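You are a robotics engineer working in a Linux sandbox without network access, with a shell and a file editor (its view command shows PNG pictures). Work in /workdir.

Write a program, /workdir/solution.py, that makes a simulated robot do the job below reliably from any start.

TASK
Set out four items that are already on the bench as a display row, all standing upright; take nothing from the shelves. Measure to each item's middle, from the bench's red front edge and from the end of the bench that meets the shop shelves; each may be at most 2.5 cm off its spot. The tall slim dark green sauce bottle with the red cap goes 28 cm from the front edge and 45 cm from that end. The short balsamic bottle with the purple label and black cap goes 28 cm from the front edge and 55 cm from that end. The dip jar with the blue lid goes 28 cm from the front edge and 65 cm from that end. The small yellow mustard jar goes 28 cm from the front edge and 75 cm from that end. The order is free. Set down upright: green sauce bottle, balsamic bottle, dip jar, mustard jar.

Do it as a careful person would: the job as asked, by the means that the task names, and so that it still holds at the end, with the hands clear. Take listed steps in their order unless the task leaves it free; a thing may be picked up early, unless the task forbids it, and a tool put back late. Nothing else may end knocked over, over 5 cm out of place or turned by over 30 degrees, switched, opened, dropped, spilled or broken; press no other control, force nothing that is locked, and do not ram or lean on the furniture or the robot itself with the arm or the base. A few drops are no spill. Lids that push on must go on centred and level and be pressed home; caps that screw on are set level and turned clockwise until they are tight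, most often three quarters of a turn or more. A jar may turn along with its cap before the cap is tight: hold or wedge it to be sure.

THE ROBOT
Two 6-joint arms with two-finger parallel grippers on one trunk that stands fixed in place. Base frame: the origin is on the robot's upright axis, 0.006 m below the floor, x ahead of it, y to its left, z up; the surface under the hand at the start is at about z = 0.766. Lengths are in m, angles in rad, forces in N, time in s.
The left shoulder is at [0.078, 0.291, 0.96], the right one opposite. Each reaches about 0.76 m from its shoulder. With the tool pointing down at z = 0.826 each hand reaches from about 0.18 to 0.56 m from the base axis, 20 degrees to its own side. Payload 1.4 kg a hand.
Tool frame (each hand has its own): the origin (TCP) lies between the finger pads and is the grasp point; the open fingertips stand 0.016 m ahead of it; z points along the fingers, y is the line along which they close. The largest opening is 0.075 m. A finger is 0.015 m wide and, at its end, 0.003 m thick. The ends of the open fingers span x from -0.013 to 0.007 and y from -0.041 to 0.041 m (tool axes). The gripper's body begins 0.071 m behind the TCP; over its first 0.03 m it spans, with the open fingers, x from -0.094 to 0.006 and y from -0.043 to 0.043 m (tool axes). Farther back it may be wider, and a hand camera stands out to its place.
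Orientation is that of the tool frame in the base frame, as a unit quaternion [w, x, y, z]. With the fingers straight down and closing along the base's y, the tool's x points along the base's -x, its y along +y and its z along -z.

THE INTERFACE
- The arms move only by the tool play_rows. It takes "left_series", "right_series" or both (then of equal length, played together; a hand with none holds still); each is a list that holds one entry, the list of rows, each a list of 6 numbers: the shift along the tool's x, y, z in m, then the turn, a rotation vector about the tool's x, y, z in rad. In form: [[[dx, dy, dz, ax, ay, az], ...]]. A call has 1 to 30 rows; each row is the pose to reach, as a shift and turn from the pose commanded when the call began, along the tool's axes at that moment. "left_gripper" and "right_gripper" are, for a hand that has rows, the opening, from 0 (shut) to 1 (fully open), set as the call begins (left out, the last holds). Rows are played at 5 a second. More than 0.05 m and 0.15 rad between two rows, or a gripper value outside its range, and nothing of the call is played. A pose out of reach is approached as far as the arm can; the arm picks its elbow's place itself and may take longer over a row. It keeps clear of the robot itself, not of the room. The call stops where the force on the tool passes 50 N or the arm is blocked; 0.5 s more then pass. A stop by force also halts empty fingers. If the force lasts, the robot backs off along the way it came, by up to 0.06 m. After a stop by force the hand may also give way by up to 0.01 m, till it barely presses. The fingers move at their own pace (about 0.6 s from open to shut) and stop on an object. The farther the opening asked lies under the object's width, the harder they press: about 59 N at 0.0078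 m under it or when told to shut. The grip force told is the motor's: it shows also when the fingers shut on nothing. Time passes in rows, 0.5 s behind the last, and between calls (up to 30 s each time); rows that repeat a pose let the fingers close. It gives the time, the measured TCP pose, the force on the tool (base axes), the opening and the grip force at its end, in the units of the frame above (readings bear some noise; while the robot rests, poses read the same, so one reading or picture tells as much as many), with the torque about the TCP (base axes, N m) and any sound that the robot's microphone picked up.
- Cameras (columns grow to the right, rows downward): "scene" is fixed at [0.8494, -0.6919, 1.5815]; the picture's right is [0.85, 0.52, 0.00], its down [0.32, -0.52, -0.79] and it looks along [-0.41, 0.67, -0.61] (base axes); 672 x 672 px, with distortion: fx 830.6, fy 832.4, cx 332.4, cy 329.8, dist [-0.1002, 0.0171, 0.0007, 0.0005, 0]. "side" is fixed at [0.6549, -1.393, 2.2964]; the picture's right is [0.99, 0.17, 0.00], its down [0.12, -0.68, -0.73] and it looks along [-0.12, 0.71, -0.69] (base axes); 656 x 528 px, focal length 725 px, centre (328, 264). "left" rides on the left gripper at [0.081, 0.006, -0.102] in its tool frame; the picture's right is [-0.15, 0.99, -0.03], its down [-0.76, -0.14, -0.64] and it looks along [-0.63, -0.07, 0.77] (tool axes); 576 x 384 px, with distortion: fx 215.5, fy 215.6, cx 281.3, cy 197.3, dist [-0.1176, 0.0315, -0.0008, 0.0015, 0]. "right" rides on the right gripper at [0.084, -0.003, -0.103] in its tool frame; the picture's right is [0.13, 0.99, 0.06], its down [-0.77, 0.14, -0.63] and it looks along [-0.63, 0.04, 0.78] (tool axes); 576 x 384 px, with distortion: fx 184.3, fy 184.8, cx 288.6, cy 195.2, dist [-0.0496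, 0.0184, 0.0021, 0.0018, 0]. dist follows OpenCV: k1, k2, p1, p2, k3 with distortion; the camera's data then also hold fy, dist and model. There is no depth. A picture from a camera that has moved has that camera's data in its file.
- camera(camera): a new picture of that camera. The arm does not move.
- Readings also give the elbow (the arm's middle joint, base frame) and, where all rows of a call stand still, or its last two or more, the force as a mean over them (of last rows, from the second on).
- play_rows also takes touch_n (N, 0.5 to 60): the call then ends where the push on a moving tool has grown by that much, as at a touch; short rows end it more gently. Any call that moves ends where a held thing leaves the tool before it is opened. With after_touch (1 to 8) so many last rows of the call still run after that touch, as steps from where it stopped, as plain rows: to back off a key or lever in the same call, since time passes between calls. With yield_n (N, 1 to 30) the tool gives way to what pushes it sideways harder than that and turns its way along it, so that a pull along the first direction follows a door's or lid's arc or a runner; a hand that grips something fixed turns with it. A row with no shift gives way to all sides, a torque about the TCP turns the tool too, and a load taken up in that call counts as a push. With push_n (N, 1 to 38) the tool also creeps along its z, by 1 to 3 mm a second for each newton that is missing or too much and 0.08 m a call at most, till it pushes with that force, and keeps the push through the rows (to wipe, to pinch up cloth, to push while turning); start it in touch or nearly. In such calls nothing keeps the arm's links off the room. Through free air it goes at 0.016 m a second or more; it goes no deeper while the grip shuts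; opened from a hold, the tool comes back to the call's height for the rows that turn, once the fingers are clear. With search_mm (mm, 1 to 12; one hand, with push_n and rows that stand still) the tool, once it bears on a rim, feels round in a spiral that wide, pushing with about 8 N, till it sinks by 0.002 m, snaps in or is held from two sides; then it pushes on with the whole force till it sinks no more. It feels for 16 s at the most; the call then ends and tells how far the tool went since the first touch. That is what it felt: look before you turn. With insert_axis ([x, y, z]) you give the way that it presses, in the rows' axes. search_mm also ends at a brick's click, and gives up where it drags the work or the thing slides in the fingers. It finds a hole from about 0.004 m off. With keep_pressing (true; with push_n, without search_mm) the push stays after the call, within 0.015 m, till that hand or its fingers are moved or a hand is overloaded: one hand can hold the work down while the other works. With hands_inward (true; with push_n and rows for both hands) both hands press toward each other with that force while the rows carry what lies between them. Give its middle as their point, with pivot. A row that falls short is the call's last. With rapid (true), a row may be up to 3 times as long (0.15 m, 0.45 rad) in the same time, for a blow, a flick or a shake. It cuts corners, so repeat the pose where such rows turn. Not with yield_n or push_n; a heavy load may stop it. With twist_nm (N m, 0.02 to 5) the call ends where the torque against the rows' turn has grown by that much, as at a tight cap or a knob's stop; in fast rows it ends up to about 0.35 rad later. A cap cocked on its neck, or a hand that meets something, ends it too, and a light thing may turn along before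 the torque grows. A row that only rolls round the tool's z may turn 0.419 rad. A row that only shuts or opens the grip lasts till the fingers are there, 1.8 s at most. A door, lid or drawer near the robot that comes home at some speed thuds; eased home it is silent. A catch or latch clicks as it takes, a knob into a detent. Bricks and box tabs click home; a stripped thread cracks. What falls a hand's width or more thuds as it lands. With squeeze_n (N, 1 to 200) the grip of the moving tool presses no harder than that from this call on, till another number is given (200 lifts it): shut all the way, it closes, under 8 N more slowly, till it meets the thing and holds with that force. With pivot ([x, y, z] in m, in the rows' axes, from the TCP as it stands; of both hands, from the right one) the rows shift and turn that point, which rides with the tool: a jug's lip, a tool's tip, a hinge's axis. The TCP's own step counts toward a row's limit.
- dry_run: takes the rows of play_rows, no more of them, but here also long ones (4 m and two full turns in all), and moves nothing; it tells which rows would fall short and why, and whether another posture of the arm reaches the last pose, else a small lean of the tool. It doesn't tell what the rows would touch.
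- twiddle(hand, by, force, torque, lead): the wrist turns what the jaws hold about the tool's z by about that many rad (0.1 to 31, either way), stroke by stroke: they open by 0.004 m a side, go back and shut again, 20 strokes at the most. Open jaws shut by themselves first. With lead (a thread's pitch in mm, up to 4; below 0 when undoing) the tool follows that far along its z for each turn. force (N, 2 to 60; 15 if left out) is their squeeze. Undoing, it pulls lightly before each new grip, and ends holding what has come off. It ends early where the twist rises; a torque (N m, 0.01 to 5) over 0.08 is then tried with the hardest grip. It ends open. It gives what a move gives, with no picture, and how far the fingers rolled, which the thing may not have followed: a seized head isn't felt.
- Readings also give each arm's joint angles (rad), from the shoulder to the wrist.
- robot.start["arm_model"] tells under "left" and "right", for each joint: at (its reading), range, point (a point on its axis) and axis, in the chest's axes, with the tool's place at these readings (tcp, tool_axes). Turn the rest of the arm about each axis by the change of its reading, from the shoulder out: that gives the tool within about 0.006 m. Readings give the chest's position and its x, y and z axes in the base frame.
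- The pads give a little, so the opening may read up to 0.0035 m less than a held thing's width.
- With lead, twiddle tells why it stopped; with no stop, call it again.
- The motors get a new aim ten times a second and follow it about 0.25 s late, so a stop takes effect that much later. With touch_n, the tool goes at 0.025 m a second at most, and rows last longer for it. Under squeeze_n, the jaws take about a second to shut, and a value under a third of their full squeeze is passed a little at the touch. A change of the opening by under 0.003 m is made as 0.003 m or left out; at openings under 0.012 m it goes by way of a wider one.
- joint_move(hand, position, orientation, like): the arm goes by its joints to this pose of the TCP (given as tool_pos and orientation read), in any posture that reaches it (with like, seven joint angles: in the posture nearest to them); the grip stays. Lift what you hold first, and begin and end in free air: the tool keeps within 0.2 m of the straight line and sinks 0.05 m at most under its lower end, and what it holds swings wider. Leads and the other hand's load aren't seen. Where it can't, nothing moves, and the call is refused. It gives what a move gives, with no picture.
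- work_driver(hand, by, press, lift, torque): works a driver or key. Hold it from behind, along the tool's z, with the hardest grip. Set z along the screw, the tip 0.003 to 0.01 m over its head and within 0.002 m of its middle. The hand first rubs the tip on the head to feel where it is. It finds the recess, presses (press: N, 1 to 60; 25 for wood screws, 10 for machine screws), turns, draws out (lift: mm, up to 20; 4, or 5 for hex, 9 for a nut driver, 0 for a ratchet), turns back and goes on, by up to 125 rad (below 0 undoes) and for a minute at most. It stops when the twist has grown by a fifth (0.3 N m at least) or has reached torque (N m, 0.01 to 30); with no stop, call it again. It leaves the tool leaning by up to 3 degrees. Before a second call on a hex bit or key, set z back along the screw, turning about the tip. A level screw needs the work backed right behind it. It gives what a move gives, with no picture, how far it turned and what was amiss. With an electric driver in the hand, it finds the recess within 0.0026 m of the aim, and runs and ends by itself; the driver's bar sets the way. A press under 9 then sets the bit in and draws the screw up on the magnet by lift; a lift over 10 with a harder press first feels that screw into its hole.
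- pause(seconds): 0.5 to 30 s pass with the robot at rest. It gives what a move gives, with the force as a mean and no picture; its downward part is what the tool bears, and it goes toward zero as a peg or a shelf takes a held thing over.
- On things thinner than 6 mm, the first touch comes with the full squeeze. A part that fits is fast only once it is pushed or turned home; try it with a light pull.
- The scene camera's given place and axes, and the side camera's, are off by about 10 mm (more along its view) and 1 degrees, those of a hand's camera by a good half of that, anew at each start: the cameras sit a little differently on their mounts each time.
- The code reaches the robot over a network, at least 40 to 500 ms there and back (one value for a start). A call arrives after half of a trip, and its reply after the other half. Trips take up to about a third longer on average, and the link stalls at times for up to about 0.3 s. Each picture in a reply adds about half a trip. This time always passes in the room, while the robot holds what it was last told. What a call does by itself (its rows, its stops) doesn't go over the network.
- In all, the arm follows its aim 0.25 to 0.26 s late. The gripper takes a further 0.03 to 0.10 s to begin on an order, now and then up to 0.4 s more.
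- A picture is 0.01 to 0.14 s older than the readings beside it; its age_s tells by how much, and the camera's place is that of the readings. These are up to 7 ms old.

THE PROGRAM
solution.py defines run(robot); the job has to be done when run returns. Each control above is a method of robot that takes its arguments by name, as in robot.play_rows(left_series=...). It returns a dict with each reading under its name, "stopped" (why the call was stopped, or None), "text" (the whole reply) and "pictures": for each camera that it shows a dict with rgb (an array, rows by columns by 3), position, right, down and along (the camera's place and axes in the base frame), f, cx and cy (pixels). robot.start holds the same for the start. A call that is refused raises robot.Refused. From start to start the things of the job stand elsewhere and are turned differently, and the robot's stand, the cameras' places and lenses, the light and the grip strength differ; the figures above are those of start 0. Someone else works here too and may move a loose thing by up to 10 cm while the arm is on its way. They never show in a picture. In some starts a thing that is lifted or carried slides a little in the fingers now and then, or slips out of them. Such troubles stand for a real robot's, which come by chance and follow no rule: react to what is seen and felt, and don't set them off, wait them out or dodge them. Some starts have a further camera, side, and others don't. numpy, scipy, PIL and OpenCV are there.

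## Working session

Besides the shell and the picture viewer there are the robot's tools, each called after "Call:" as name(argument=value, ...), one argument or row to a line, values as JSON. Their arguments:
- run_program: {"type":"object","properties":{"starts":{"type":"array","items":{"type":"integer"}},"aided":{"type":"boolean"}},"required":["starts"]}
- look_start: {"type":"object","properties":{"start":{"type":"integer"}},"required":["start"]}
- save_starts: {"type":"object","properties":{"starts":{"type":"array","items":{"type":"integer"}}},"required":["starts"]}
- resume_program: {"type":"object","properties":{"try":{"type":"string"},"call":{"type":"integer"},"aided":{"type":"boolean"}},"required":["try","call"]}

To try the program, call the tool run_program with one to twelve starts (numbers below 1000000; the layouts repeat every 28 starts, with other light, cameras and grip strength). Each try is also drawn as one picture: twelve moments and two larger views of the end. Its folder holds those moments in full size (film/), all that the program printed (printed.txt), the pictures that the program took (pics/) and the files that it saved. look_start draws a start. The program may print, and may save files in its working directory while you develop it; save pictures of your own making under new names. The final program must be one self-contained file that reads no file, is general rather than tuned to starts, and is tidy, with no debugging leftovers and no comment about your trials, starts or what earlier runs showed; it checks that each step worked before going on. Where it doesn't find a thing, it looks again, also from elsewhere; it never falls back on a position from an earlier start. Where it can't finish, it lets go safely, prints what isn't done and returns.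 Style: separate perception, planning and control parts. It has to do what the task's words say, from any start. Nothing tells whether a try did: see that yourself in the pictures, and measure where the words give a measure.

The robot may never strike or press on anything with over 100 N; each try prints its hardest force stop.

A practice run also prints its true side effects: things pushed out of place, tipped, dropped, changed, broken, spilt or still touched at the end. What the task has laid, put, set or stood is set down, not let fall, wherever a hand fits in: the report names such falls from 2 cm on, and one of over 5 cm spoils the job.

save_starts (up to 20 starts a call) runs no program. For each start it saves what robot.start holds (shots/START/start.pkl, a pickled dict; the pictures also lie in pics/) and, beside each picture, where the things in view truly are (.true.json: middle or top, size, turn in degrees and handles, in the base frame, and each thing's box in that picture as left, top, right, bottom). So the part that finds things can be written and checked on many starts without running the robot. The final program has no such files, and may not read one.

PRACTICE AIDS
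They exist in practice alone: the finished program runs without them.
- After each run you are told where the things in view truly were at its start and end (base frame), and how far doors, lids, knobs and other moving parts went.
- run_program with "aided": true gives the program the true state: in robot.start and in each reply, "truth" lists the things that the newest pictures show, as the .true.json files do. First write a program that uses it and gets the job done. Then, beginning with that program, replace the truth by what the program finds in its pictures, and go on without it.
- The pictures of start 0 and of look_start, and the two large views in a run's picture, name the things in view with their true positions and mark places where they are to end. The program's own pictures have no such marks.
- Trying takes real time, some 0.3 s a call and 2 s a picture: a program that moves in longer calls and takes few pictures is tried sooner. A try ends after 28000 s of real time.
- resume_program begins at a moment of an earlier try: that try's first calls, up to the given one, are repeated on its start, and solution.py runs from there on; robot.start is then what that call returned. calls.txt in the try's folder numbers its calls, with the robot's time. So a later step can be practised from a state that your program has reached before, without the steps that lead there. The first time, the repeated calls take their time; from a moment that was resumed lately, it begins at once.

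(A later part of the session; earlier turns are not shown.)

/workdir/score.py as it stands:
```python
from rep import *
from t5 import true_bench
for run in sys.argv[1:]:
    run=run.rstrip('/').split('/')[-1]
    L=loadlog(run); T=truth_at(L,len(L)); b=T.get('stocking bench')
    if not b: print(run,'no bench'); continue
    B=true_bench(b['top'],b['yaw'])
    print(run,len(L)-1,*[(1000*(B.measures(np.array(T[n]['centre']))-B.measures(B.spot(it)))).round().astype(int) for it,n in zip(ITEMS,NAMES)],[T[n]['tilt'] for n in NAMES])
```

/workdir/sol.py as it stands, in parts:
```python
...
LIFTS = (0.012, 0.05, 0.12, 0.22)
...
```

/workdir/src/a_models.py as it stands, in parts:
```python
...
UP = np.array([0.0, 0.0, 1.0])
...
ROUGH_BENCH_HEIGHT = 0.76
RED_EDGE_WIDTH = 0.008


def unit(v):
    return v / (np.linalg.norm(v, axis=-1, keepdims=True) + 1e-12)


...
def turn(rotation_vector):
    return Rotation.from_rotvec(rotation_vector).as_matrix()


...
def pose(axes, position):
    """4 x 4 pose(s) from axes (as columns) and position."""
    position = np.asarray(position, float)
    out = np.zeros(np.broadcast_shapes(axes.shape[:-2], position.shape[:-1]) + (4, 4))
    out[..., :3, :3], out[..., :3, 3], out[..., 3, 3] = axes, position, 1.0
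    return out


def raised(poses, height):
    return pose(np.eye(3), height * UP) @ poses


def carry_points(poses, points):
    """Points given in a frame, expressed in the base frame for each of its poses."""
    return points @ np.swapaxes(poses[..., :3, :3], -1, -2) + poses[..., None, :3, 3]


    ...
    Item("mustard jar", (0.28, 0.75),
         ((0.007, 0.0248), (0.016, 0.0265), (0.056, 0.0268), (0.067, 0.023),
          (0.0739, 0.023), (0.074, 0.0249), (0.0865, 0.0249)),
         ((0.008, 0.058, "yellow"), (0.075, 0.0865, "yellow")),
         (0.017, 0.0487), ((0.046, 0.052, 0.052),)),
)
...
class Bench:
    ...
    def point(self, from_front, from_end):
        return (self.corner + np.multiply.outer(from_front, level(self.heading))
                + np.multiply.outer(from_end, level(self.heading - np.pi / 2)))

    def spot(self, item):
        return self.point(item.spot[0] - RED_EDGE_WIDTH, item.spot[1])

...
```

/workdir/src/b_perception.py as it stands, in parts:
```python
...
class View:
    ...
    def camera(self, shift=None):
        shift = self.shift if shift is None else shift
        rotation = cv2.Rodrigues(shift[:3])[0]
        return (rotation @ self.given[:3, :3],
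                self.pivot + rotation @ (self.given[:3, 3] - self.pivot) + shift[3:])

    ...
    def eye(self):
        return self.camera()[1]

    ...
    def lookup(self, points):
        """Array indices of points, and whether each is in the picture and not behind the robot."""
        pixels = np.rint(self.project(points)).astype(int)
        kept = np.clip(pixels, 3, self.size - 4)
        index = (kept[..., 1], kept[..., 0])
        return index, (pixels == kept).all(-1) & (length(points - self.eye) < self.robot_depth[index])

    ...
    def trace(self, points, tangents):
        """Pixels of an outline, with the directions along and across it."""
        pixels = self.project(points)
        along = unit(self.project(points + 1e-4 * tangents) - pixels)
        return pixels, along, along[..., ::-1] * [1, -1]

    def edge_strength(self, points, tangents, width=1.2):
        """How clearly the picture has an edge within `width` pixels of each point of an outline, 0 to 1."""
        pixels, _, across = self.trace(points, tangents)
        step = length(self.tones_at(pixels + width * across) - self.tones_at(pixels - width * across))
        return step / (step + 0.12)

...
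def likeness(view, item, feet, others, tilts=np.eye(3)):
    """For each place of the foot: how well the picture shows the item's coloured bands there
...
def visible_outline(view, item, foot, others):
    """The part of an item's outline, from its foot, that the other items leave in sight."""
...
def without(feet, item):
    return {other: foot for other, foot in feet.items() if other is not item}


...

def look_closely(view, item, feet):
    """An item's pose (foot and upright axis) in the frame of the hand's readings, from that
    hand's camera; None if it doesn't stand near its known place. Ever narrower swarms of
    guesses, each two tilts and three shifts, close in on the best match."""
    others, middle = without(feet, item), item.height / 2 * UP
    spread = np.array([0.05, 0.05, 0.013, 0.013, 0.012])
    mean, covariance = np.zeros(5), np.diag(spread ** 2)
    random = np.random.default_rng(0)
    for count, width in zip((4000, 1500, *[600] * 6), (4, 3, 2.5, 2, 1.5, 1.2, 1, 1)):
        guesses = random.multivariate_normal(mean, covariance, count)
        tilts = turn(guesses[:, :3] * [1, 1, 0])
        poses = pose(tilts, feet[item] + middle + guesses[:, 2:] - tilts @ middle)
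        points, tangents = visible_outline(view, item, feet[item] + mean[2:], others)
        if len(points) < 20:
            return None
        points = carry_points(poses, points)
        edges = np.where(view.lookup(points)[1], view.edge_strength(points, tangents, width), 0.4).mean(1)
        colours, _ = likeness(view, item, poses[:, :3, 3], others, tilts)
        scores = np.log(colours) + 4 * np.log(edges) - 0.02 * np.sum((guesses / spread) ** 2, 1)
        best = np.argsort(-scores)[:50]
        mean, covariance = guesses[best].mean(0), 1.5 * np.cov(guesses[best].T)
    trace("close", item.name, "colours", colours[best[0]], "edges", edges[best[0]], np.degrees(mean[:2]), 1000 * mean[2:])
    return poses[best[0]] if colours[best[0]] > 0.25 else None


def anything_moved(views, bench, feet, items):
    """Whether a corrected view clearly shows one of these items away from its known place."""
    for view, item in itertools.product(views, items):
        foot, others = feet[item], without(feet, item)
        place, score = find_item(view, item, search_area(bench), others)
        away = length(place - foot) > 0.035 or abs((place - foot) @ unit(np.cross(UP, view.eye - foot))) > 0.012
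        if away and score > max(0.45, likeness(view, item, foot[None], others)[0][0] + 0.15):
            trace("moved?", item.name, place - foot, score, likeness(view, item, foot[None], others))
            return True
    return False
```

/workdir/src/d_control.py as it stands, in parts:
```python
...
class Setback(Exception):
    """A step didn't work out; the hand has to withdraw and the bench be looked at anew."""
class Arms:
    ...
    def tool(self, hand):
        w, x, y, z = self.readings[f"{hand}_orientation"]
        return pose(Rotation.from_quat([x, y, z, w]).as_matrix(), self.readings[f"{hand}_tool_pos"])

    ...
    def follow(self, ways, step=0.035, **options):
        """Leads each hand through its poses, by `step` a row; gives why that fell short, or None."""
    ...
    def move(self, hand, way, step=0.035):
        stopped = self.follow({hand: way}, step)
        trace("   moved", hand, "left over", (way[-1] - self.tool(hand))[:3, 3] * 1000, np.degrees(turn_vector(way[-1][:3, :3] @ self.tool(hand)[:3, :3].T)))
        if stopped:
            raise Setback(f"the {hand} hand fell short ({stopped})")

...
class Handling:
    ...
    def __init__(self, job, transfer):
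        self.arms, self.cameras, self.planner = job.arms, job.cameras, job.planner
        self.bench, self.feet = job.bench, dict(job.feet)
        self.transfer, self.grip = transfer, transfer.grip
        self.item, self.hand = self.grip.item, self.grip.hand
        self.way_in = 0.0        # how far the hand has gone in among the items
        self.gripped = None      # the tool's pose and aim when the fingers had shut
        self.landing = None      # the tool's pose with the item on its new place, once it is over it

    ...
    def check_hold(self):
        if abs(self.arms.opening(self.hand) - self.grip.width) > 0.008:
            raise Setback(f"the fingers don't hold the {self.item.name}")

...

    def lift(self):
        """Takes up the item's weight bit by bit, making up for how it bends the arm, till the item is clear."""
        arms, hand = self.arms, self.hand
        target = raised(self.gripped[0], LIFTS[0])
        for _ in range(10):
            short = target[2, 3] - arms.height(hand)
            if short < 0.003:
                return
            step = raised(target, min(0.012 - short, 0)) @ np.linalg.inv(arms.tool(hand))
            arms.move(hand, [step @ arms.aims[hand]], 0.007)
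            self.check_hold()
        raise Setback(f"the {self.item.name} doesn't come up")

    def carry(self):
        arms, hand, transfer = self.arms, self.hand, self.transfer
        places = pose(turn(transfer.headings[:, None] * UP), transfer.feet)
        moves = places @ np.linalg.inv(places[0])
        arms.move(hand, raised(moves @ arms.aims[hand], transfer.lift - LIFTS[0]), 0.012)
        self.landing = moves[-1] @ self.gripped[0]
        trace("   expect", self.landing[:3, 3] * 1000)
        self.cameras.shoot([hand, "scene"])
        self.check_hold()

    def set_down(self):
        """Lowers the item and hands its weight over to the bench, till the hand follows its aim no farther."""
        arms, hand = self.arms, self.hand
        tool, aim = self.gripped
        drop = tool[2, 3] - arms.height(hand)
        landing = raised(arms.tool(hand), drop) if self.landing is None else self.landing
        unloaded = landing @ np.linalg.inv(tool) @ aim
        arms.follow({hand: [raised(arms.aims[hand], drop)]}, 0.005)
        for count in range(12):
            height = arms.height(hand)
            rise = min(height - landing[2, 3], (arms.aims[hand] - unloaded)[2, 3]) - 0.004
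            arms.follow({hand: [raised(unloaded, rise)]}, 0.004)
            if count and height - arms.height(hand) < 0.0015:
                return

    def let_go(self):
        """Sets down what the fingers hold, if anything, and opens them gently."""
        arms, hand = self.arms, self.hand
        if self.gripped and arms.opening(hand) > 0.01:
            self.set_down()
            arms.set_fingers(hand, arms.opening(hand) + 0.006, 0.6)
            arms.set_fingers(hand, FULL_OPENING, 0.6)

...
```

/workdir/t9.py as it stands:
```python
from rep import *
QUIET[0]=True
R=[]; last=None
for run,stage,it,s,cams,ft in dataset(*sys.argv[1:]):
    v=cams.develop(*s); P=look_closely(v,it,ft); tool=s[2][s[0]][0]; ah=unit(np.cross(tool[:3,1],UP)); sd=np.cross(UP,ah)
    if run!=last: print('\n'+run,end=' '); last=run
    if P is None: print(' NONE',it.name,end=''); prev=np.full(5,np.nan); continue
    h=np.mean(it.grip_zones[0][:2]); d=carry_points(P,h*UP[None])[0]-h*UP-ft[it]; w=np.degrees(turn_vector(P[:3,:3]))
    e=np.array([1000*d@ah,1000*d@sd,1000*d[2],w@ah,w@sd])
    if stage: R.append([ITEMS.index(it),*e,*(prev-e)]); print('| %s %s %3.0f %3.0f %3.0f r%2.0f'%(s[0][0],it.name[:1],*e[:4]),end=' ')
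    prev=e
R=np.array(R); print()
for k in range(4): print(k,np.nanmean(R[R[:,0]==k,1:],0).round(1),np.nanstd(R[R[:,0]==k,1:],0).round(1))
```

View /workdir/pics/a.png

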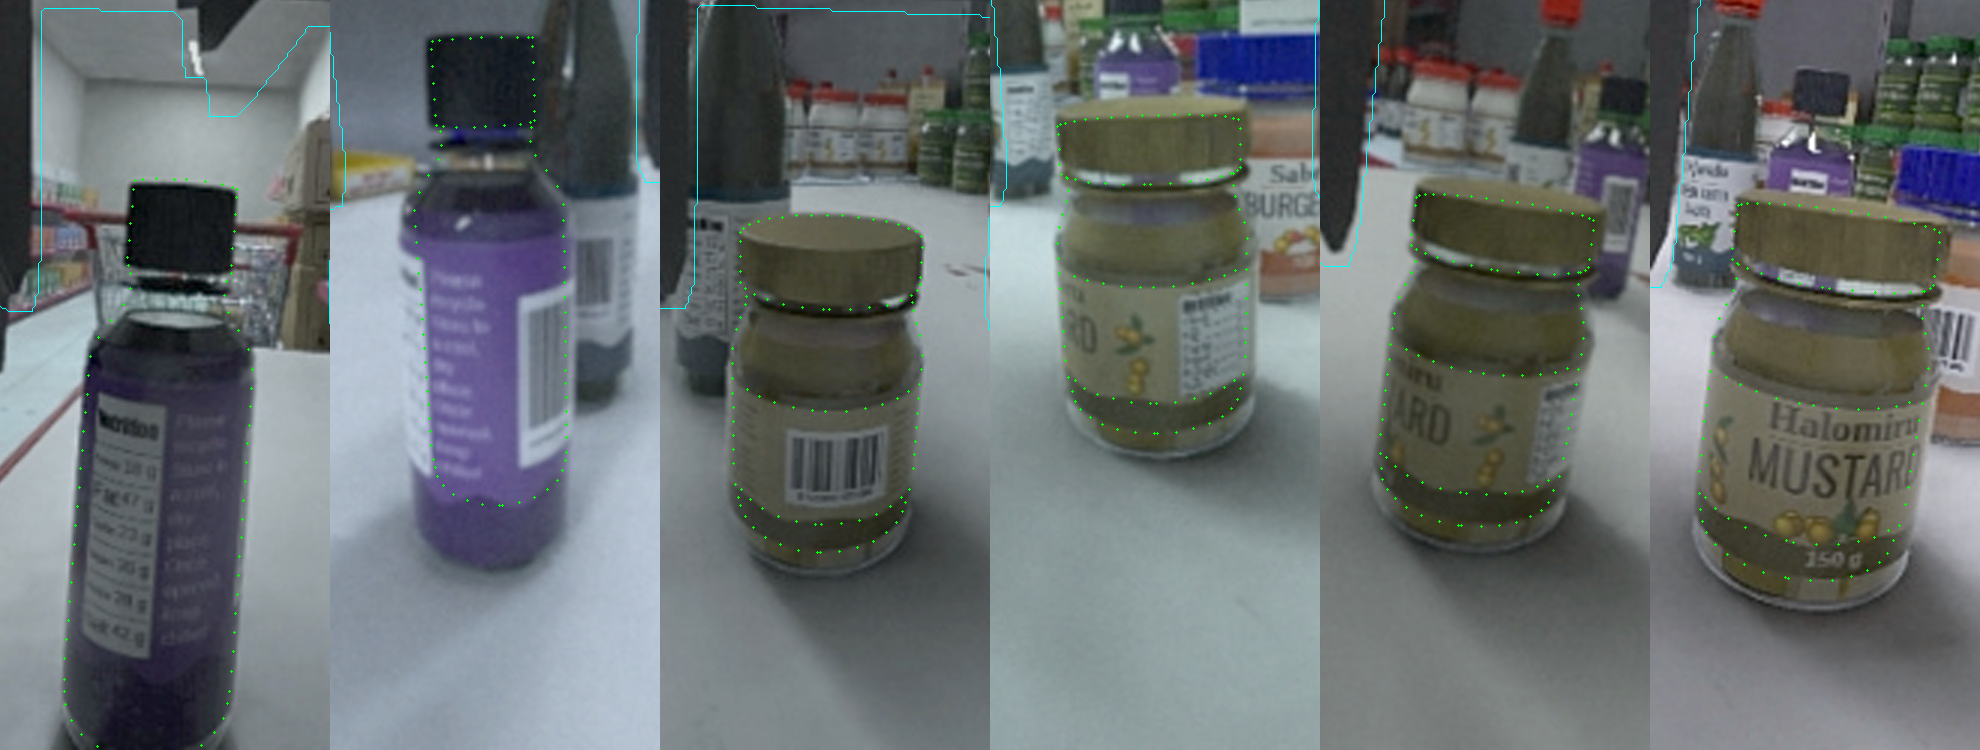

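```bash
cd /workdir && python - <<'EOF'
p='src/b_perception.py'; s=open(p).read()
a=s.index('def look_closely'); b=s.index('def anything_moved')
s=s[:a]+'''def match_pose(view, item, feet, farther):
    """Closes in on an item's pose by ever narrower swarms of guesses, each two tilts and three
    shifts, beginning so much farther from the camera. Gives (score, likeness, pose)."""
    others, middle = without(feet, item), item.height / 2 * UP
    away = unit((feet[item] - view.eye) * [1, 1, 0])
    axes = np.array([away, np.cross(UP, away), UP])
    usual = np.array([0.04, 0.04, 0.012, 0.012, 0.012])
    mean, covariance = np.array([0, 0, farther, 0, 0]), np.diag(usual * [1.2, 1, 0.4, 1.1, 1.2]) ** 2
    random = np.random.default_rng(0)
    for count, width in zip((3000, 1000, *[400] * 6), (4, 3, 2.5, 2, 1.5, 1.2, 1, 1)):
        guesses = random.multivariate_normal(mean, covariance, count)
        tilts = turn(guesses[:, :2] @ axes[:2])
        poses = pose(tilts, feet[item] + middle + guesses[:, 2:] @ axes - tilts @ middle)
        points, tangents = visible_outline(view, item, feet[item] + mean[2:] @ axes, others)
        if len(points) < 20:
            return -np.inf, 0.0, None
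        points = carry_points(poses, points)
        edges = np.where(view.lookup(points)[1], view.edge_strength(points, tangents, width), 0.4).mean(1)
        colours, _ = likeness(view, item, poses[:, :3, 3], others, tilts)
        scores = np.log(colours) + 4 * np.log(edges + 1e-6) - 0.02 * np.sum((guesses / usual) ** 2, 1)
        best = np.argsort(-scores)[:40]
        mean, covariance = guesses[best].mean(0), 1.5 * np.cov(guesses[best].T)
    return scores[best[0]], colours[best[0]], poses[best[0]]


def look_closely(view, item, feet):
    """An item's pose (foot and upright axis) in the frame of the hand's readings, from that
    hand's camera; None if it doesn't stand near its known place."""
    matches = [match_pose(view, item, feet, farther) for farther in (-0.015, -0.003, 0.009, 0.021)]
    score, colours, found = max(matches, key=lambda match: match[0])
    trace("close", item.name, "score", score, "colours", colours, found is not None and 1000 * (found[:3, 3] - feet[item]))
    return found if colours > 0.25 else None


'''+s[b:]
open(p,'w').write(s)
p='src/a_models.py'; s=open(p).read()
s=s.replace("((0.007, 0.0248), (0.016, 0.0265), (0.056, 0.0268), (0.067, 0.023),","((0.002, 0.0235), (0.011, 0.0269), (0.053, 0.0269), (0.067, 0.0222),").replace("(0.017, 0.0487)","(0.0205, 0.0505)").replace("0.0865","0.087")
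s=s.replace("RED_EDGE_WIDTH = 0.008\n","WHITE_BORDER = (0.008, -0.005)    # where the white top is seen to end, from the front edge and from the end\n")
s=s.replace("self.point(item.spot[0] - RED_EDGE_WIDTH, item.spot[1])","self.point(*np.subtract(item.spot, WHITE_BORDER))")
open(p,'w').write(s)

p='src/d_control.py'; s=open(p).read()
a=s.index('    def lift(self)'); b=s.index('    def let_go(self)')
s=s[:a]+'''    def lift(self):
        """Raises the aim till the arm, which bends under the weight, has the item clear of the bench."""
        arms, hand = self.arms, self.hand
        for _ in range(8):
            short = self.gripped[0][2, 3] + LIFTS[0] - arms.height(hand)
            if short < 0.003:
                return
            arms.move(hand, [raised(arms.aims[hand], short)], 0.007)
            self.check_hold()
        raise Setback(f"the {self.item.name} doesn't come up")

    def carry(self):
        arms, hand, transfer = self.arms, self.hand, self.transfer
        places = pose(turn(transfer.headings[:, None] * UP), transfer.feet)
        moves = places @ np.linalg.inv(places[0])
        allowance = np.append((self.gripped[0] - arms.tool(hand))[:2, 3], transfer.lift - LIFTS[0])
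        arms.move(hand, pose(np.eye(3), allowance) @ moves @ arms.aims[hand], 0.012)
        trace("   expect", (moves[-1] @ self.gripped[0])[:3, 3] * 1000)
        self.check_hold()
        self.landing = moves[-1] @ self.gripped[1]

    def set_down(self):
        """Lowers the item and hands its weight over to the bench. The aim is kept just under the
        hand, till that follows no farther; so an item that has slid down isn't pressed on."""
        arms, hand = self.arms, self.hand
        lead = (self.gripped[1] - self.gripped[0])[2, 3]
        for count in range(60):
            height, aim = arms.height(hand), arms.aims[hand]
            lower = min(height + lead, aim[2, 3]) - 0.005
            if count and self.landing is not None:
                aim = self.landing
            arms.follow({hand: [raised(aim, lower - aim[2, 3])]}, 0.004)
            if count and height - arms.height(hand) < 0.002:
                return

'''+s[b:]
s=s.replace("# the tool's pose with the item on its new place, once it is over it","# the aim that stands the item on its new place, once it is over it")
open(p,'w').write(s)
EOF
sed -i 's/B.measures(B.spot(it))/np.subtract(it.spot,(.008,0))/' score.py; sh build.sh; sed -i 's/^    print(.  rings.*/    print("  rings",[(round(float(H[k])*1000,1),round(float(gy[k])*100,1)) for k in find_peaks(gy,0.015)[0] if H[k]<it.height+.004])/' t8.py; (python t9.py > /tmp/a & python t8.py > /tmp/b; wait; cat /tmp/a /tmp/b)
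```

```text
007_start1 | r g   3  -5  -4 r 2 | r b  -2  -1  -1 r 2 | r d   1   1  -4 r 2 | r m   2  -2  -5 r 1 
007_start2 | r g   6  -7  -4 r-0 | r g   3  -2  -3 r 2 | r b  -3  -5  -4 r 2 | r d   3  -1  -8 r 1 | r m   3  -2  -7 r 2 
007_start3 | l b   4   1   6 r 1 | r d   4   2   6 r-0 | l g   6  -3  11 r 2 | r m   8   5   4 r-2 
007_start4 | l b  -2   2  -4 r-1 | l g   0   3  -5 r-2 | r d   1   2   0 r 2 | r m   5  -4  -4 r 0 
007_start5 | r g   4  -1   5 r-0 | l m   8  -5  10 r-0 | r b   9   0   8 r-0 | r d   3   1   2 r-1 
007_start6 | l b   7   0   3 r 1 | l g   5  -0   5 r 1 | r d  -1  -6  -8 r-2 | r m   1 -11 -10 r-3 
008_start10 | r g   5   3   7 r-0 | r b   9   1   8 r-1 | r d   3   1   3 r 0 | r m   6   3   2 r-0 
008_start11 | l m   6  10  -6 r 3 | r g  -1   5   7 r 4 | r b   1   5  13 r 4 | r d  -1   1   2 r 2 
008_start12 | r m  13  14  17 r 1 | r g   6  18  25 r 2 | r b  24   8  24 r-1 | r b   8  14  21 r 0 | r d   7  12  12 r 1 
008_start13 | l m   5   3  -4 r 1 | r d   2  -0   7 r 1 | l d   2  -1   2 r-0 | l b   6  -0   1 r-0 | l g   3   2  -2 r 2 
008_start14 | l g   1  -1   4 r-0 | l b   0  -1  -1 r-1 | l g   3  -1   4 r-0 | r d   7   6  10 r 1 | r m  11  12  10 r-1 
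008_start7 | l b  -1   3  -9 r-1 | l g   2   5  -9 r-1 | r d   3   3   2 r 0 | r m   4   5   2 r 1 
008_start8 | r d   4   6   9 r 1 | l b  -1  -3 -13 r-4 | l g   5   3 -15 r-3 | r m  10   8   7 r 0 
008_start9 | r d   6   1   8 r 0 | l b   0   5  -1 r 4 | l g   6   7  -3 r 4 | r m  10   4   9 r-1 
0 [ 3.6  1.7  1.6  0.6  1.   2.2  0.1 -0.3  0.1 -1.8] [2.1 5.6 8.9 1.9 1.9 3.6 1.9 1.6 0.3 1.3]
1 [ 3.9  2.   3.3  0.4 -0.6 -0.6 -0.5 -0.9 -0.  -0.4] [6.7 4.5 9.9 2.  1.2 2.6 1.6 2.5 0.3 2. ]
2 [ 2.9  1.9  2.9  0.6 -0.8  0.8 -0.6 -0.6  0.  -0.1] [2.4 3.8 5.9 1.2 2.  1.9 1.3 1.2 0.7 0.5]
3 [ 6.5  2.9  1.8  0.2 -0.7 -2.6 -0.6  1.5  0.2 -2.1] [3.4 6.9 7.8 1.5 2.1 2.4 2.6 2.2 0.6 2.6]
green sauce bottle 7
  r 6:18.0 12:20.5 18:23.0 24:23.0 30:23.0 36:22.3 42:23.0 48:23.3 54:23.0 60:23.3 66:23.3 72:23.5 78:23.0 84:23.5 90:23.3 96:20.5 102:19.8 108:19.3 114:19.5 120:19.8 126:27.8 132:16.5 138:30.8 144:18.8 150:32.3 156:12.0 162:14.5 168:32.3 174:14.3 180:14.0 186:14.3 192:14.3
  rings [(201.0, 2.7), (199.2, 3.5), (198.0, 3.8), (197.2, 3.8), (181.2, 1.5), (179.2, 2.0), (178.2, 2.4), (176.0, 1.8), (173.7, 8.5), (173.0, 2.5), (171.5, 3.7), (169.7, 1.8), (168.7, 3.3), (167.0, 3.3), (166.2, 2.3), (165.2, 1.5), (90.0, 2.4), (88.5, 2.3), (83.7, 7.6), (59.0, 1.7), (54.5, 1.6), (50.2, 1.7), (34.0, 2.1), (33.5, 2.3), (32.2, 2.1), (30.0, 4.5), (4.5, 2.2), (3.5, 3.1), (1.2, 1.6), (-0.3, 1.6)]
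balsamic bottle 15
  r 6:21.8 12:21.3 18:21.5 24:21.3 30:21.0 36:21.8 42:21.8 48:21.8 54:22.3 60:22.0 66:21.5 72:22.0 78:22.0 84:21.8 90:21.3 96:20.3 102:13.8 108:10.8 114:13.3 120:13.8 126:13.8 132:14.3
  rings [(137.2, 8.3), (112.5, 3.3), (111.5, 2.2), (110.5, 4.3), (109.7, 3.9), (108.5, 1.8), (107.7, 3.6), (104.5, 1.6), (103.0, 2.1), (101.7, 2.2), (99.0, 2.1), (84.0, 1.9), (4.0, 2.8), (-0.5, 2.6)]
dip jar 15
  r 6:29.8 12:31.3 18:31.0 24:33.5 30:32.0 36:31.8 42:31.5 48:32.0 54:32.0 60:32.3 66:31.8 72:30.5 78:29.8 84:30.8 90:31.0 96:31.3 102:30.8
  rings [(105.0, 3.8), (87.2, 2.8), (84.7, 5.5), (83.2, 4.9), (82.7, 4.2), (81.7, 5.2), (80.0, 2.2), (75.7, 3.0), (64.2, 1.9), (61.7, 2.5), (58.5, 4.0), (45.2, 2.0), (35.5, 1.5), (21.7, 2.5)]
mustard jar 14
  r 6:26.8 12:27.0 18:26.5 24:26.8 30:26.5 36:26.8 42:27.3 48:27.3 54:27.0 60:24.5 66:22.3 72:24.0 78:25.3 84:25.0
  rings [(89.2, 5.6), (76.7, 3.8), (74.2, 7.5), (73.5, 6.2), (72.7, 2.5), (50.5, 3.2), (20.0, 2.8)]
```

View /workdir/pics/a.png

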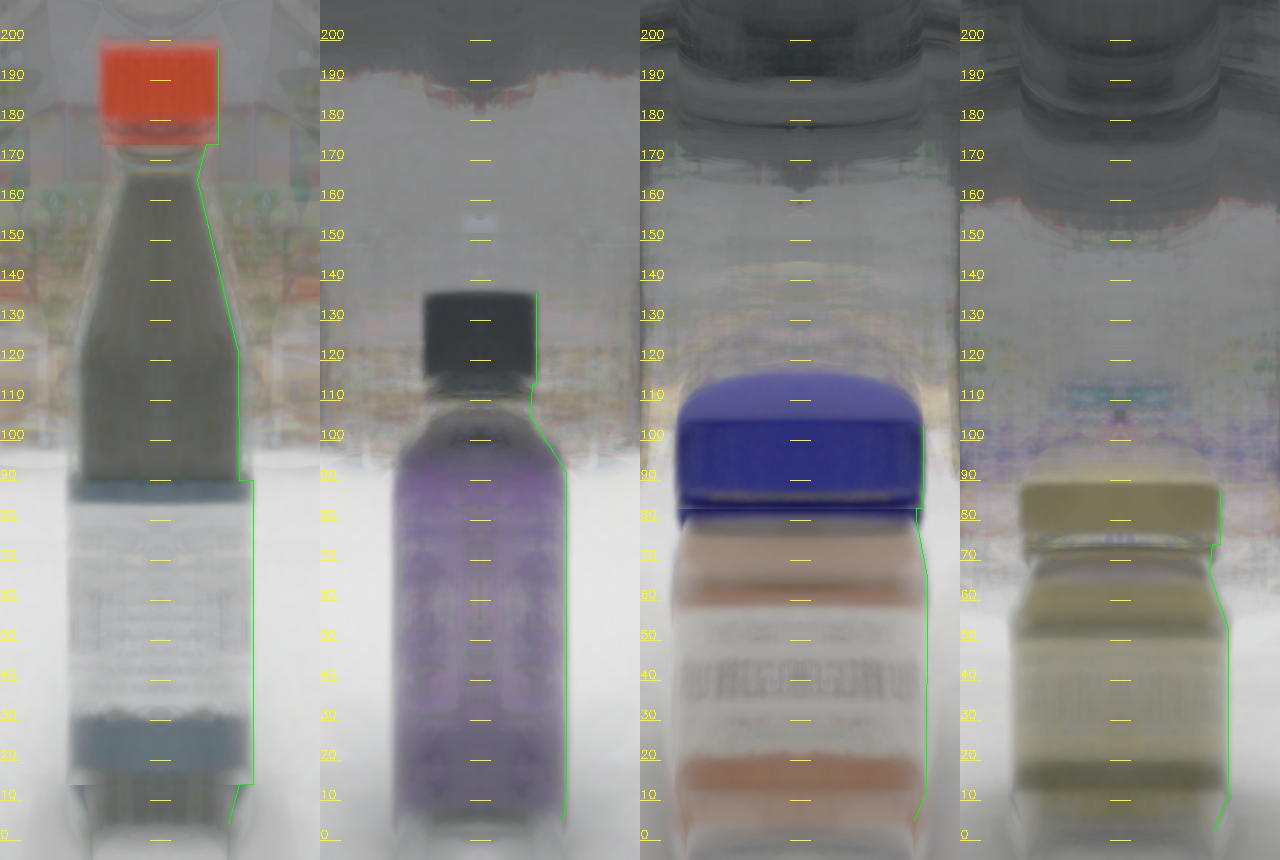

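```bash
cd /workdir && cat build.sh && wc -l src/* && cat src/d_control.py
```

```text
cd /workdir; cat src/[a-d]_*.py src/z_debug.py > sol.py; cp sol.py solution.py
  225 src/a_models.py
  481 src/b_perception.py
  222 src/c_planning.py
  336 src/d_control.py
   66 src/z_debug.py
 1330 total


# ============================================================================
# Control
# ============================================================================

SQUEEZE = 40.0
NEAT, GOOD_ENOUGH, ALLOWED = 0.012, 0.018, 0.025     # distances from the spot
MOST_ATTEMPTS = 6         # for each item


class Setback(Exception):
    """A step didn't work out; the hand has to withdraw and the bench be looked at anew."""


class Arms:
    """Moves the hands. Keeps their newest readings and their aims, the poses last commanded."""

    def __init__(self, robot):
        self.robot, self.readings = robot, robot.start
        self.models = {hand: ArmModel(robot.start, hand) for hand in HANDS}
        self.aims = {hand: self.tool(hand) for hand in HANDS}

    def tool(self, hand):
        w, x, y, z = self.readings[f"{hand}_orientation"]
        return pose(Rotation.from_quat([x, y, z, w]).as_matrix(), self.readings[f"{hand}_tool_pos"])

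    def height(self, hand):
        return self.readings[f"{hand}_tool_pos"][2]

    def opening(self, hand):
        return self.readings[f"{hand}_gripper_width"]

    def play(self, steps, **options):
        """Plays each hand's poses as the rows of one call; gives why it fell short, or None."""
        for hand, poses in steps.items():
            moves = np.linalg.inv(self.aims[hand]) @ poses
            options[f"{hand}_series"] = [np.hstack([moves[:, :3, 3], turn_vector(moves[:, :3, :3])]).tolist()]
        try:
            self.readings = self.robot.play_rows(**options)
        except self.robot.Refused as refusal:
            return f"refused: {refusal}"
        stopped = self.readings["stopped"] or ("out of reach" if "out of reach" in self.readings["text"] else None)
        for hand, poses in steps.items():
            self.aims[hand] = self.tool(hand) if stopped else poses[-1]
        return stopped

    def follow(self, ways, step=0.035, **options):
        """Leads each hand through its poses, by `step` a row; gives why that fell short, or None."""
        steps = {hand: densify([self.aims[hand], *way], step, min(0.12, 5 * step)) for hand, way in ways.items()}
        rows = np.arange(max(map(len, steps.values())) + 1)
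        for first in rows[::30]:
            stopped = self.play({hand: poses.take(rows[first:first + 30], 0, mode="clip")
                                 for hand, poses in steps.items()}, **options)
            if stopped:
                return stopped
        return None

    def move(self, hand, way, step=0.035):
        stopped = self.follow({hand: way}, step)
        trace("   moved", hand, "left over", (way[-1] - self.tool(hand))[:3, 3] * 1000, np.degrees(turn_vector(way[-1][:3, :3] @ self.tool(hand)[:3, :3].T)))
        if stopped:
            raise Setback(f"the {hand} hand fell short ({stopped})")

    def settle(self, hand, target, tolerance):
        """Takes out what the soft joints left of the way to the target; the tolerance is in tool axes."""
        for _ in range(3):
            if (np.abs((target - self.tool(hand))[:3, 3] @ target[:3, :3]) < tolerance).all():
                return
            self.aims[hand] = self.tool(hand)
            self.move(hand, [target], 0.01)

    def set_fingers(self, hand, opening, seconds):
        self.play({hand: np.array([self.aims[hand]] * round(5 * seconds))}, squeeze_n=SQUEEZE,
                  **{f"{hand}_gripper": float(np.clip(opening / FULL_OPENING, 0, 1))})


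class Cameras:
    """Takes pictures and turns them into views, with all corrections known so far."""

    def __init__(self, robot, arms):
        self.robot, self.arms = robot, arms
        pictures = robot.start["pictures"]
        self.fixed = [name for name in pictures if name not in HANDS]
        self.places = {hand: (pictures[hand]["position"] - arms.tool(hand)[:3, 3]) @ arms.tool(hand)[:3, :3]
                       for hand in HANDS}
        self.mount_errors = {hand: np.zeros(3) for hand in HANDS}
        self.shifts = {}

    def shoot(self, names):
        """For each camera: its name, its picture and the hands' poses and openings."""
        hands = {hand: (self.arms.tool(hand), self.arms.opening(hand)) for hand in HANDS}
        return [(name, self.robot.camera(camera=name)["pictures"][name], hands) for name in names]

    def develop(self, name, picture, hands):
        if name in HANDS:
            tool = hands[name][0]
            view = View(picture, tool[:3, 3], tool[:3, :3] @ self.mount_errors[name])
        else:
            view = View(picture)
            if name in self.shifts:
                view.fix(self.shifts[name])
        ball = ArmModel.LINK_RADIUS * unit(grid(*[[-1, 0, 1]] * 3))
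        parts = []
        for hand, (tool, opening) in hands.items():
            shape = hand_shape(opening, self.places[hand])
            parts += [carry_points(tool, part) for part in (shape[:-2] if hand == name else shape)]
            if hand != name:
                joints = self.arms.models[hand].posture(tool)[0]
                parts += [np.vstack([a + ball, b + ball]) for a, b in zip(joints, joints[1:])]
        view.cover(parts)
        view.balance(grid(np.arange(0.3, 0.66, 0.015), np.arange(-0.3, 0.55, 0.015), [ROUGH_BENCH_HEIGHT]))
        return view

    def views(self, names):
        return [self.develop(*shot) for shot in self.shoot(names)]

    def calibrate(self, shots):
        """Corrects the cameras from shots with open fingers; gives the bench, or None."""
        for hand in HANDS:
            own = [shot for shot in shots if shot[0] == hand]
            self.mount_errors[hand] += find_mount_error([self.develop(*shot) for shot in own],
                                                        [hands[hand][0] for _, _, hands in own])
        views = [self.develop(*shot) for shot in shots]
        bench, feet = survey(views)
        if bench is not None:
            self.shifts = {shot[0]: view.shift for shot, view in zip(shots, views) if shot[0] in self.fixed}
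        return bench, feet


class Handling:
    """Carries out one transfer, from the hand's rest back to it."""

    def __init__(self, job, transfer):
        self.arms, self.cameras, self.planner = job.arms, job.cameras, job.planner
        self.bench, self.feet = job.bench, dict(job.feet)
        self.transfer, self.grip = transfer, transfer.grip
        self.item, self.hand = self.grip.item, self.grip.hand
        self.way_in = 0.0        # how far the hand has gone in among the items
        self.gripped = None      # the tool's pose and aim when the fingers had shut
        self.landing = None      # the aim that stands the item on its new place, once it is over it

    def perform(self):
        """Gives whether all went as planned."""
        done = False
        try:
            self.approach()
            self.pick()
            self.lift()
            self.carry()
            done = True
        except Setback as setback:
            print(f"Looking again, since {setback}.")
        self.let_go()
        self.withdraw()
        return done

    def check_nothing_moved(self, items):
        if anything_moved(self.cameras.views(self.cameras.fixed), self.bench, self.feet, items):
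            raise Setback("something seems to have moved")

    def check_hold(self):
        if abs(self.arms.opening(self.hand) - self.grip.width) > 0.008:
            raise Setback(f"the fingers don't hold the {self.item.name}")

    def sight(self, *backs):
        """The tool's poses so far back from the grip, by the hand's own camera. Of the item's
        apparent tilt only the part that matters to the fingers is kept."""
        seen = look_closely(self.cameras.views([self.hand])[0], self.item, self.feet)
        if seen is not None:
            heading, to_grip = self.transfer.headings[0], self.grip.height * UP
            point, ahead = carry_points(seen, to_grip[None])[0], level(heading)
            if length((point - self.feet[self.item])[:2]) < 0.035:
                tilt = turn(ahead * (turn_vector(seen[:3, :3]) @ ahead))
                return pose(tilt, point) @ self.grip.tool(-to_grip, heading, backs)
        raise Setback(f"the {self.item.name} is not where it was")

    def approach(self):
        near = self.grip.tool(self.transfer.feet[0], self.transfer.headings[0], STAND_OFF)
        above = self.planner.way_to_rest(self.hand, near, self.feet)[1]
        self.arms.move(self.hand, [above])
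        self.arms.settle(self.hand, above, 0.012)
        self.check_nothing_moved(self.feet)
        self.arms.move(self.hand, [near], 0.025)
        self.check_nothing_moved(self.feet)

    def pick(self):
        """Goes in by two stages, looking before each, and grips the item."""
        arms, hand = self.arms, self.hand
        halfway = self.sight(STAND_OFF / 2)
        self.way_in = STAND_OFF / 2
        arms.move(hand, halfway, 0.015)
        halfway, target = self.sight(STAND_OFF / 2 - 0.003, 0.0)
        arms.settle(hand, halfway, (0.008, 0.002, 0.01))
        self.way_in = STAND_OFF
        arms.move(hand, [target], 0.01)
        arms.settle(hand, target, (0.004, 0.0025, 0.004))
        arms.set_fingers(hand, 0.0, 1.2)
        self.gripped = arms.tool(hand), arms.aims[hand]
        self.check_hold()
        self.check_nothing_moved(without(self.feet, self.item))

    def lift(self):
        """Raises the aim till the arm, which bends under the weight, has the item clear of the bench."""
        arms, hand = self.arms, self.hand
        for _ in range(8):
            short = self.gripped[0][2, 3] + LIFTS[0] - arms.height(hand)
            if short < 0.003:
                return
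            arms.move(hand, [raised(arms.aims[hand], short)], 0.007)
            self.check_hold()
        raise Setback(f"the {self.item.name} doesn't come up")

    def carry(self):
        arms, hand, transfer = self.arms, self.hand, self.transfer
        places = pose(turn(transfer.headings[:, None] * UP), transfer.feet)
        moves = places @ np.linalg.inv(places[0])
        allowance = np.append((self.gripped[0] - arms.tool(hand))[:2, 3], transfer.lift - LIFTS[0])
        arms.move(hand, pose(np.eye(3), allowance) @ moves @ arms.aims[hand], 0.012)
        trace("   expect", (moves[-1] @ self.gripped[0])[:3, 3] * 1000)
        self.check_hold()
        self.landing = moves[-1] @ self.gripped[1]

    def set_down(self):
        """Lowers the item and hands its weight over to the bench. The aim is kept just under the
        hand, till that follows no farther; so an item that has slid down isn't pressed on."""
        arms, hand = self.arms, self.hand
        lead = (self.gripped[1] - self.gripped[0])[2, 3]
        for count in range(60):
            height, aim = arms.height(hand), arms.aims[hand]
            lower = min(height + lead, aim[2, 3]) - 0.005
            if count and self.landing is not None:
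                aim = self.landing
            arms.follow({hand: [raised(aim, lower - aim[2, 3])]}, 0.004)
            if count and height - arms.height(hand) < 0.002:
                return

    def let_go(self):
        """Sets down what the fingers hold, if anything, and opens them gently."""
        arms, hand = self.arms, self.hand
        if self.gripped and arms.opening(hand) > 0.01:
            self.set_down()
            arms.set_fingers(hand, arms.opening(hand) + 0.006, 0.6)
            arms.set_fingers(hand, FULL_OPENING, 0.6)

    def withdraw(self):
        """Draws the hand back as far as it went in among the items, and takes it to its rest."""
        arms, hand = self.arms, self.hand
        if self.gripped:
            self.feet[self.item] = np.append(arms.tool(hand)[:2, 3], self.bench.corner[2])
        if self.way_in:
            inside, outside = self.grip.tool(np.zeros(3), 0.0, (0.0, self.way_in))
            arms.follow({hand: [arms.aims[hand] @ np.linalg.inv(inside) @ outside]}, 0.012)
        arms.follow({hand: self.planner.way_to_rest(hand, arms.aims[hand], self.feet)[1:]})


class Job:
    def __init__(self, robot):
        self.arms = Arms(robot)
        self.cameras = Cameras(robot, self.arms)
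        self.bench, self.planner, self.feet = None, None, {}
        self.attempts = dict.fromkeys(ITEMS, 0)

    def go_to_lookout(self, lookout):
        height = ROUGH_BENCH_HEIGHT if self.bench is None else self.bench.corner[2]
        ways = {}
        for hand, aim in self.arms.aims.items():
            target = lookout_pose(lookout, hand, height)
            if not np.allclose(aim, target):
                above = pose(aim[:3, :3] @ turn([0, -0.1, 0]), np.append(aim[:2, 3], target[2, 3]))
                ways[hand] = [above, target] if aim[2, 3] < target[2, 3] - 0.03 else [target]
        if ways:
            self.arms.follow(ways, **{f"{hand}_gripper": 1.0 for hand in ways})

    def find_bench(self):
        """Looks from at least two places until the bench is found and the cameras are corrected."""
        shots = []
        for count, lookout in enumerate((LOOKOUTS[1], LOOKOUTS[0], *LOOKOUTS[2:])):
            self.go_to_lookout(lookout)
            shots += self.cameras.shoot([*HANDS, *self.cameras.fixed] if count == 1 else HANDS)
            if count:
                self.bench, self.feet = self.cameras.calibrate(shots)
            if self.bench is not None:
                self.planner = Planner(self.arms.models, self.cameras.places, self.bench)
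                break
        self.go_to_lookout(LOOKOUTS[0])

    def find_items(self):
        """Looks from one place after another until all items are seen standing."""
        views = []
        for lookout in LOOKOUTS:
            self.go_to_lookout(lookout)
            views += self.cameras.views([*HANDS, *self.cameras.fixed])
            self.feet = survey(views, self.bench)[1]
            if len(self.feet) == len(ITEMS):
                break
        self.go_to_lookout(LOOKOUTS[0])

    def misses(self):
        return {item: length((foot - self.bench.spot(item))[:2]) for item, foot in self.feet.items()}

    def pending(self):
        return [item for item, miss in self.misses().items() if self.attempts[item] < MOST_ATTEMPTS
                and miss > (NEAT if self.attempts[item] < 2 else GOOD_ENOUGH)]

    def work(self):
        self.find_bench()
        if self.bench is None:
            return
        if len(self.feet) < len(ITEMS):
            self.find_items()
        trace("state", self.bench, self.feet)
        while transfer := self.planner.next_transfer(self.pending(), self.feet):
            self.attempts[transfer.grip.item] += 1
            if not Handling(self, transfer).perform():
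                self.planner.failures[transfer.grip] += 1
            self.find_items()
            trace("state", self.bench, self.feet)

    def report(self):
        if self.bench is None:
            print("Not done: the bench's corner wasn't found, so nothing was moved.")
            return
        misses = self.misses()
        for item in ITEMS:
            if item not in misses:
                print(f"Not done: the {item.name} wasn't found standing on the bench.")
            else:
                print(f"{'Done' if misses[item] <= ALLOWED else 'Not done'}: the {item.name} "
                      f"stands {100 * misses[item]:.1f} cm from its spot.")


def run(robot):
    job = Job(robot)
    job.work()
    job.report()
```

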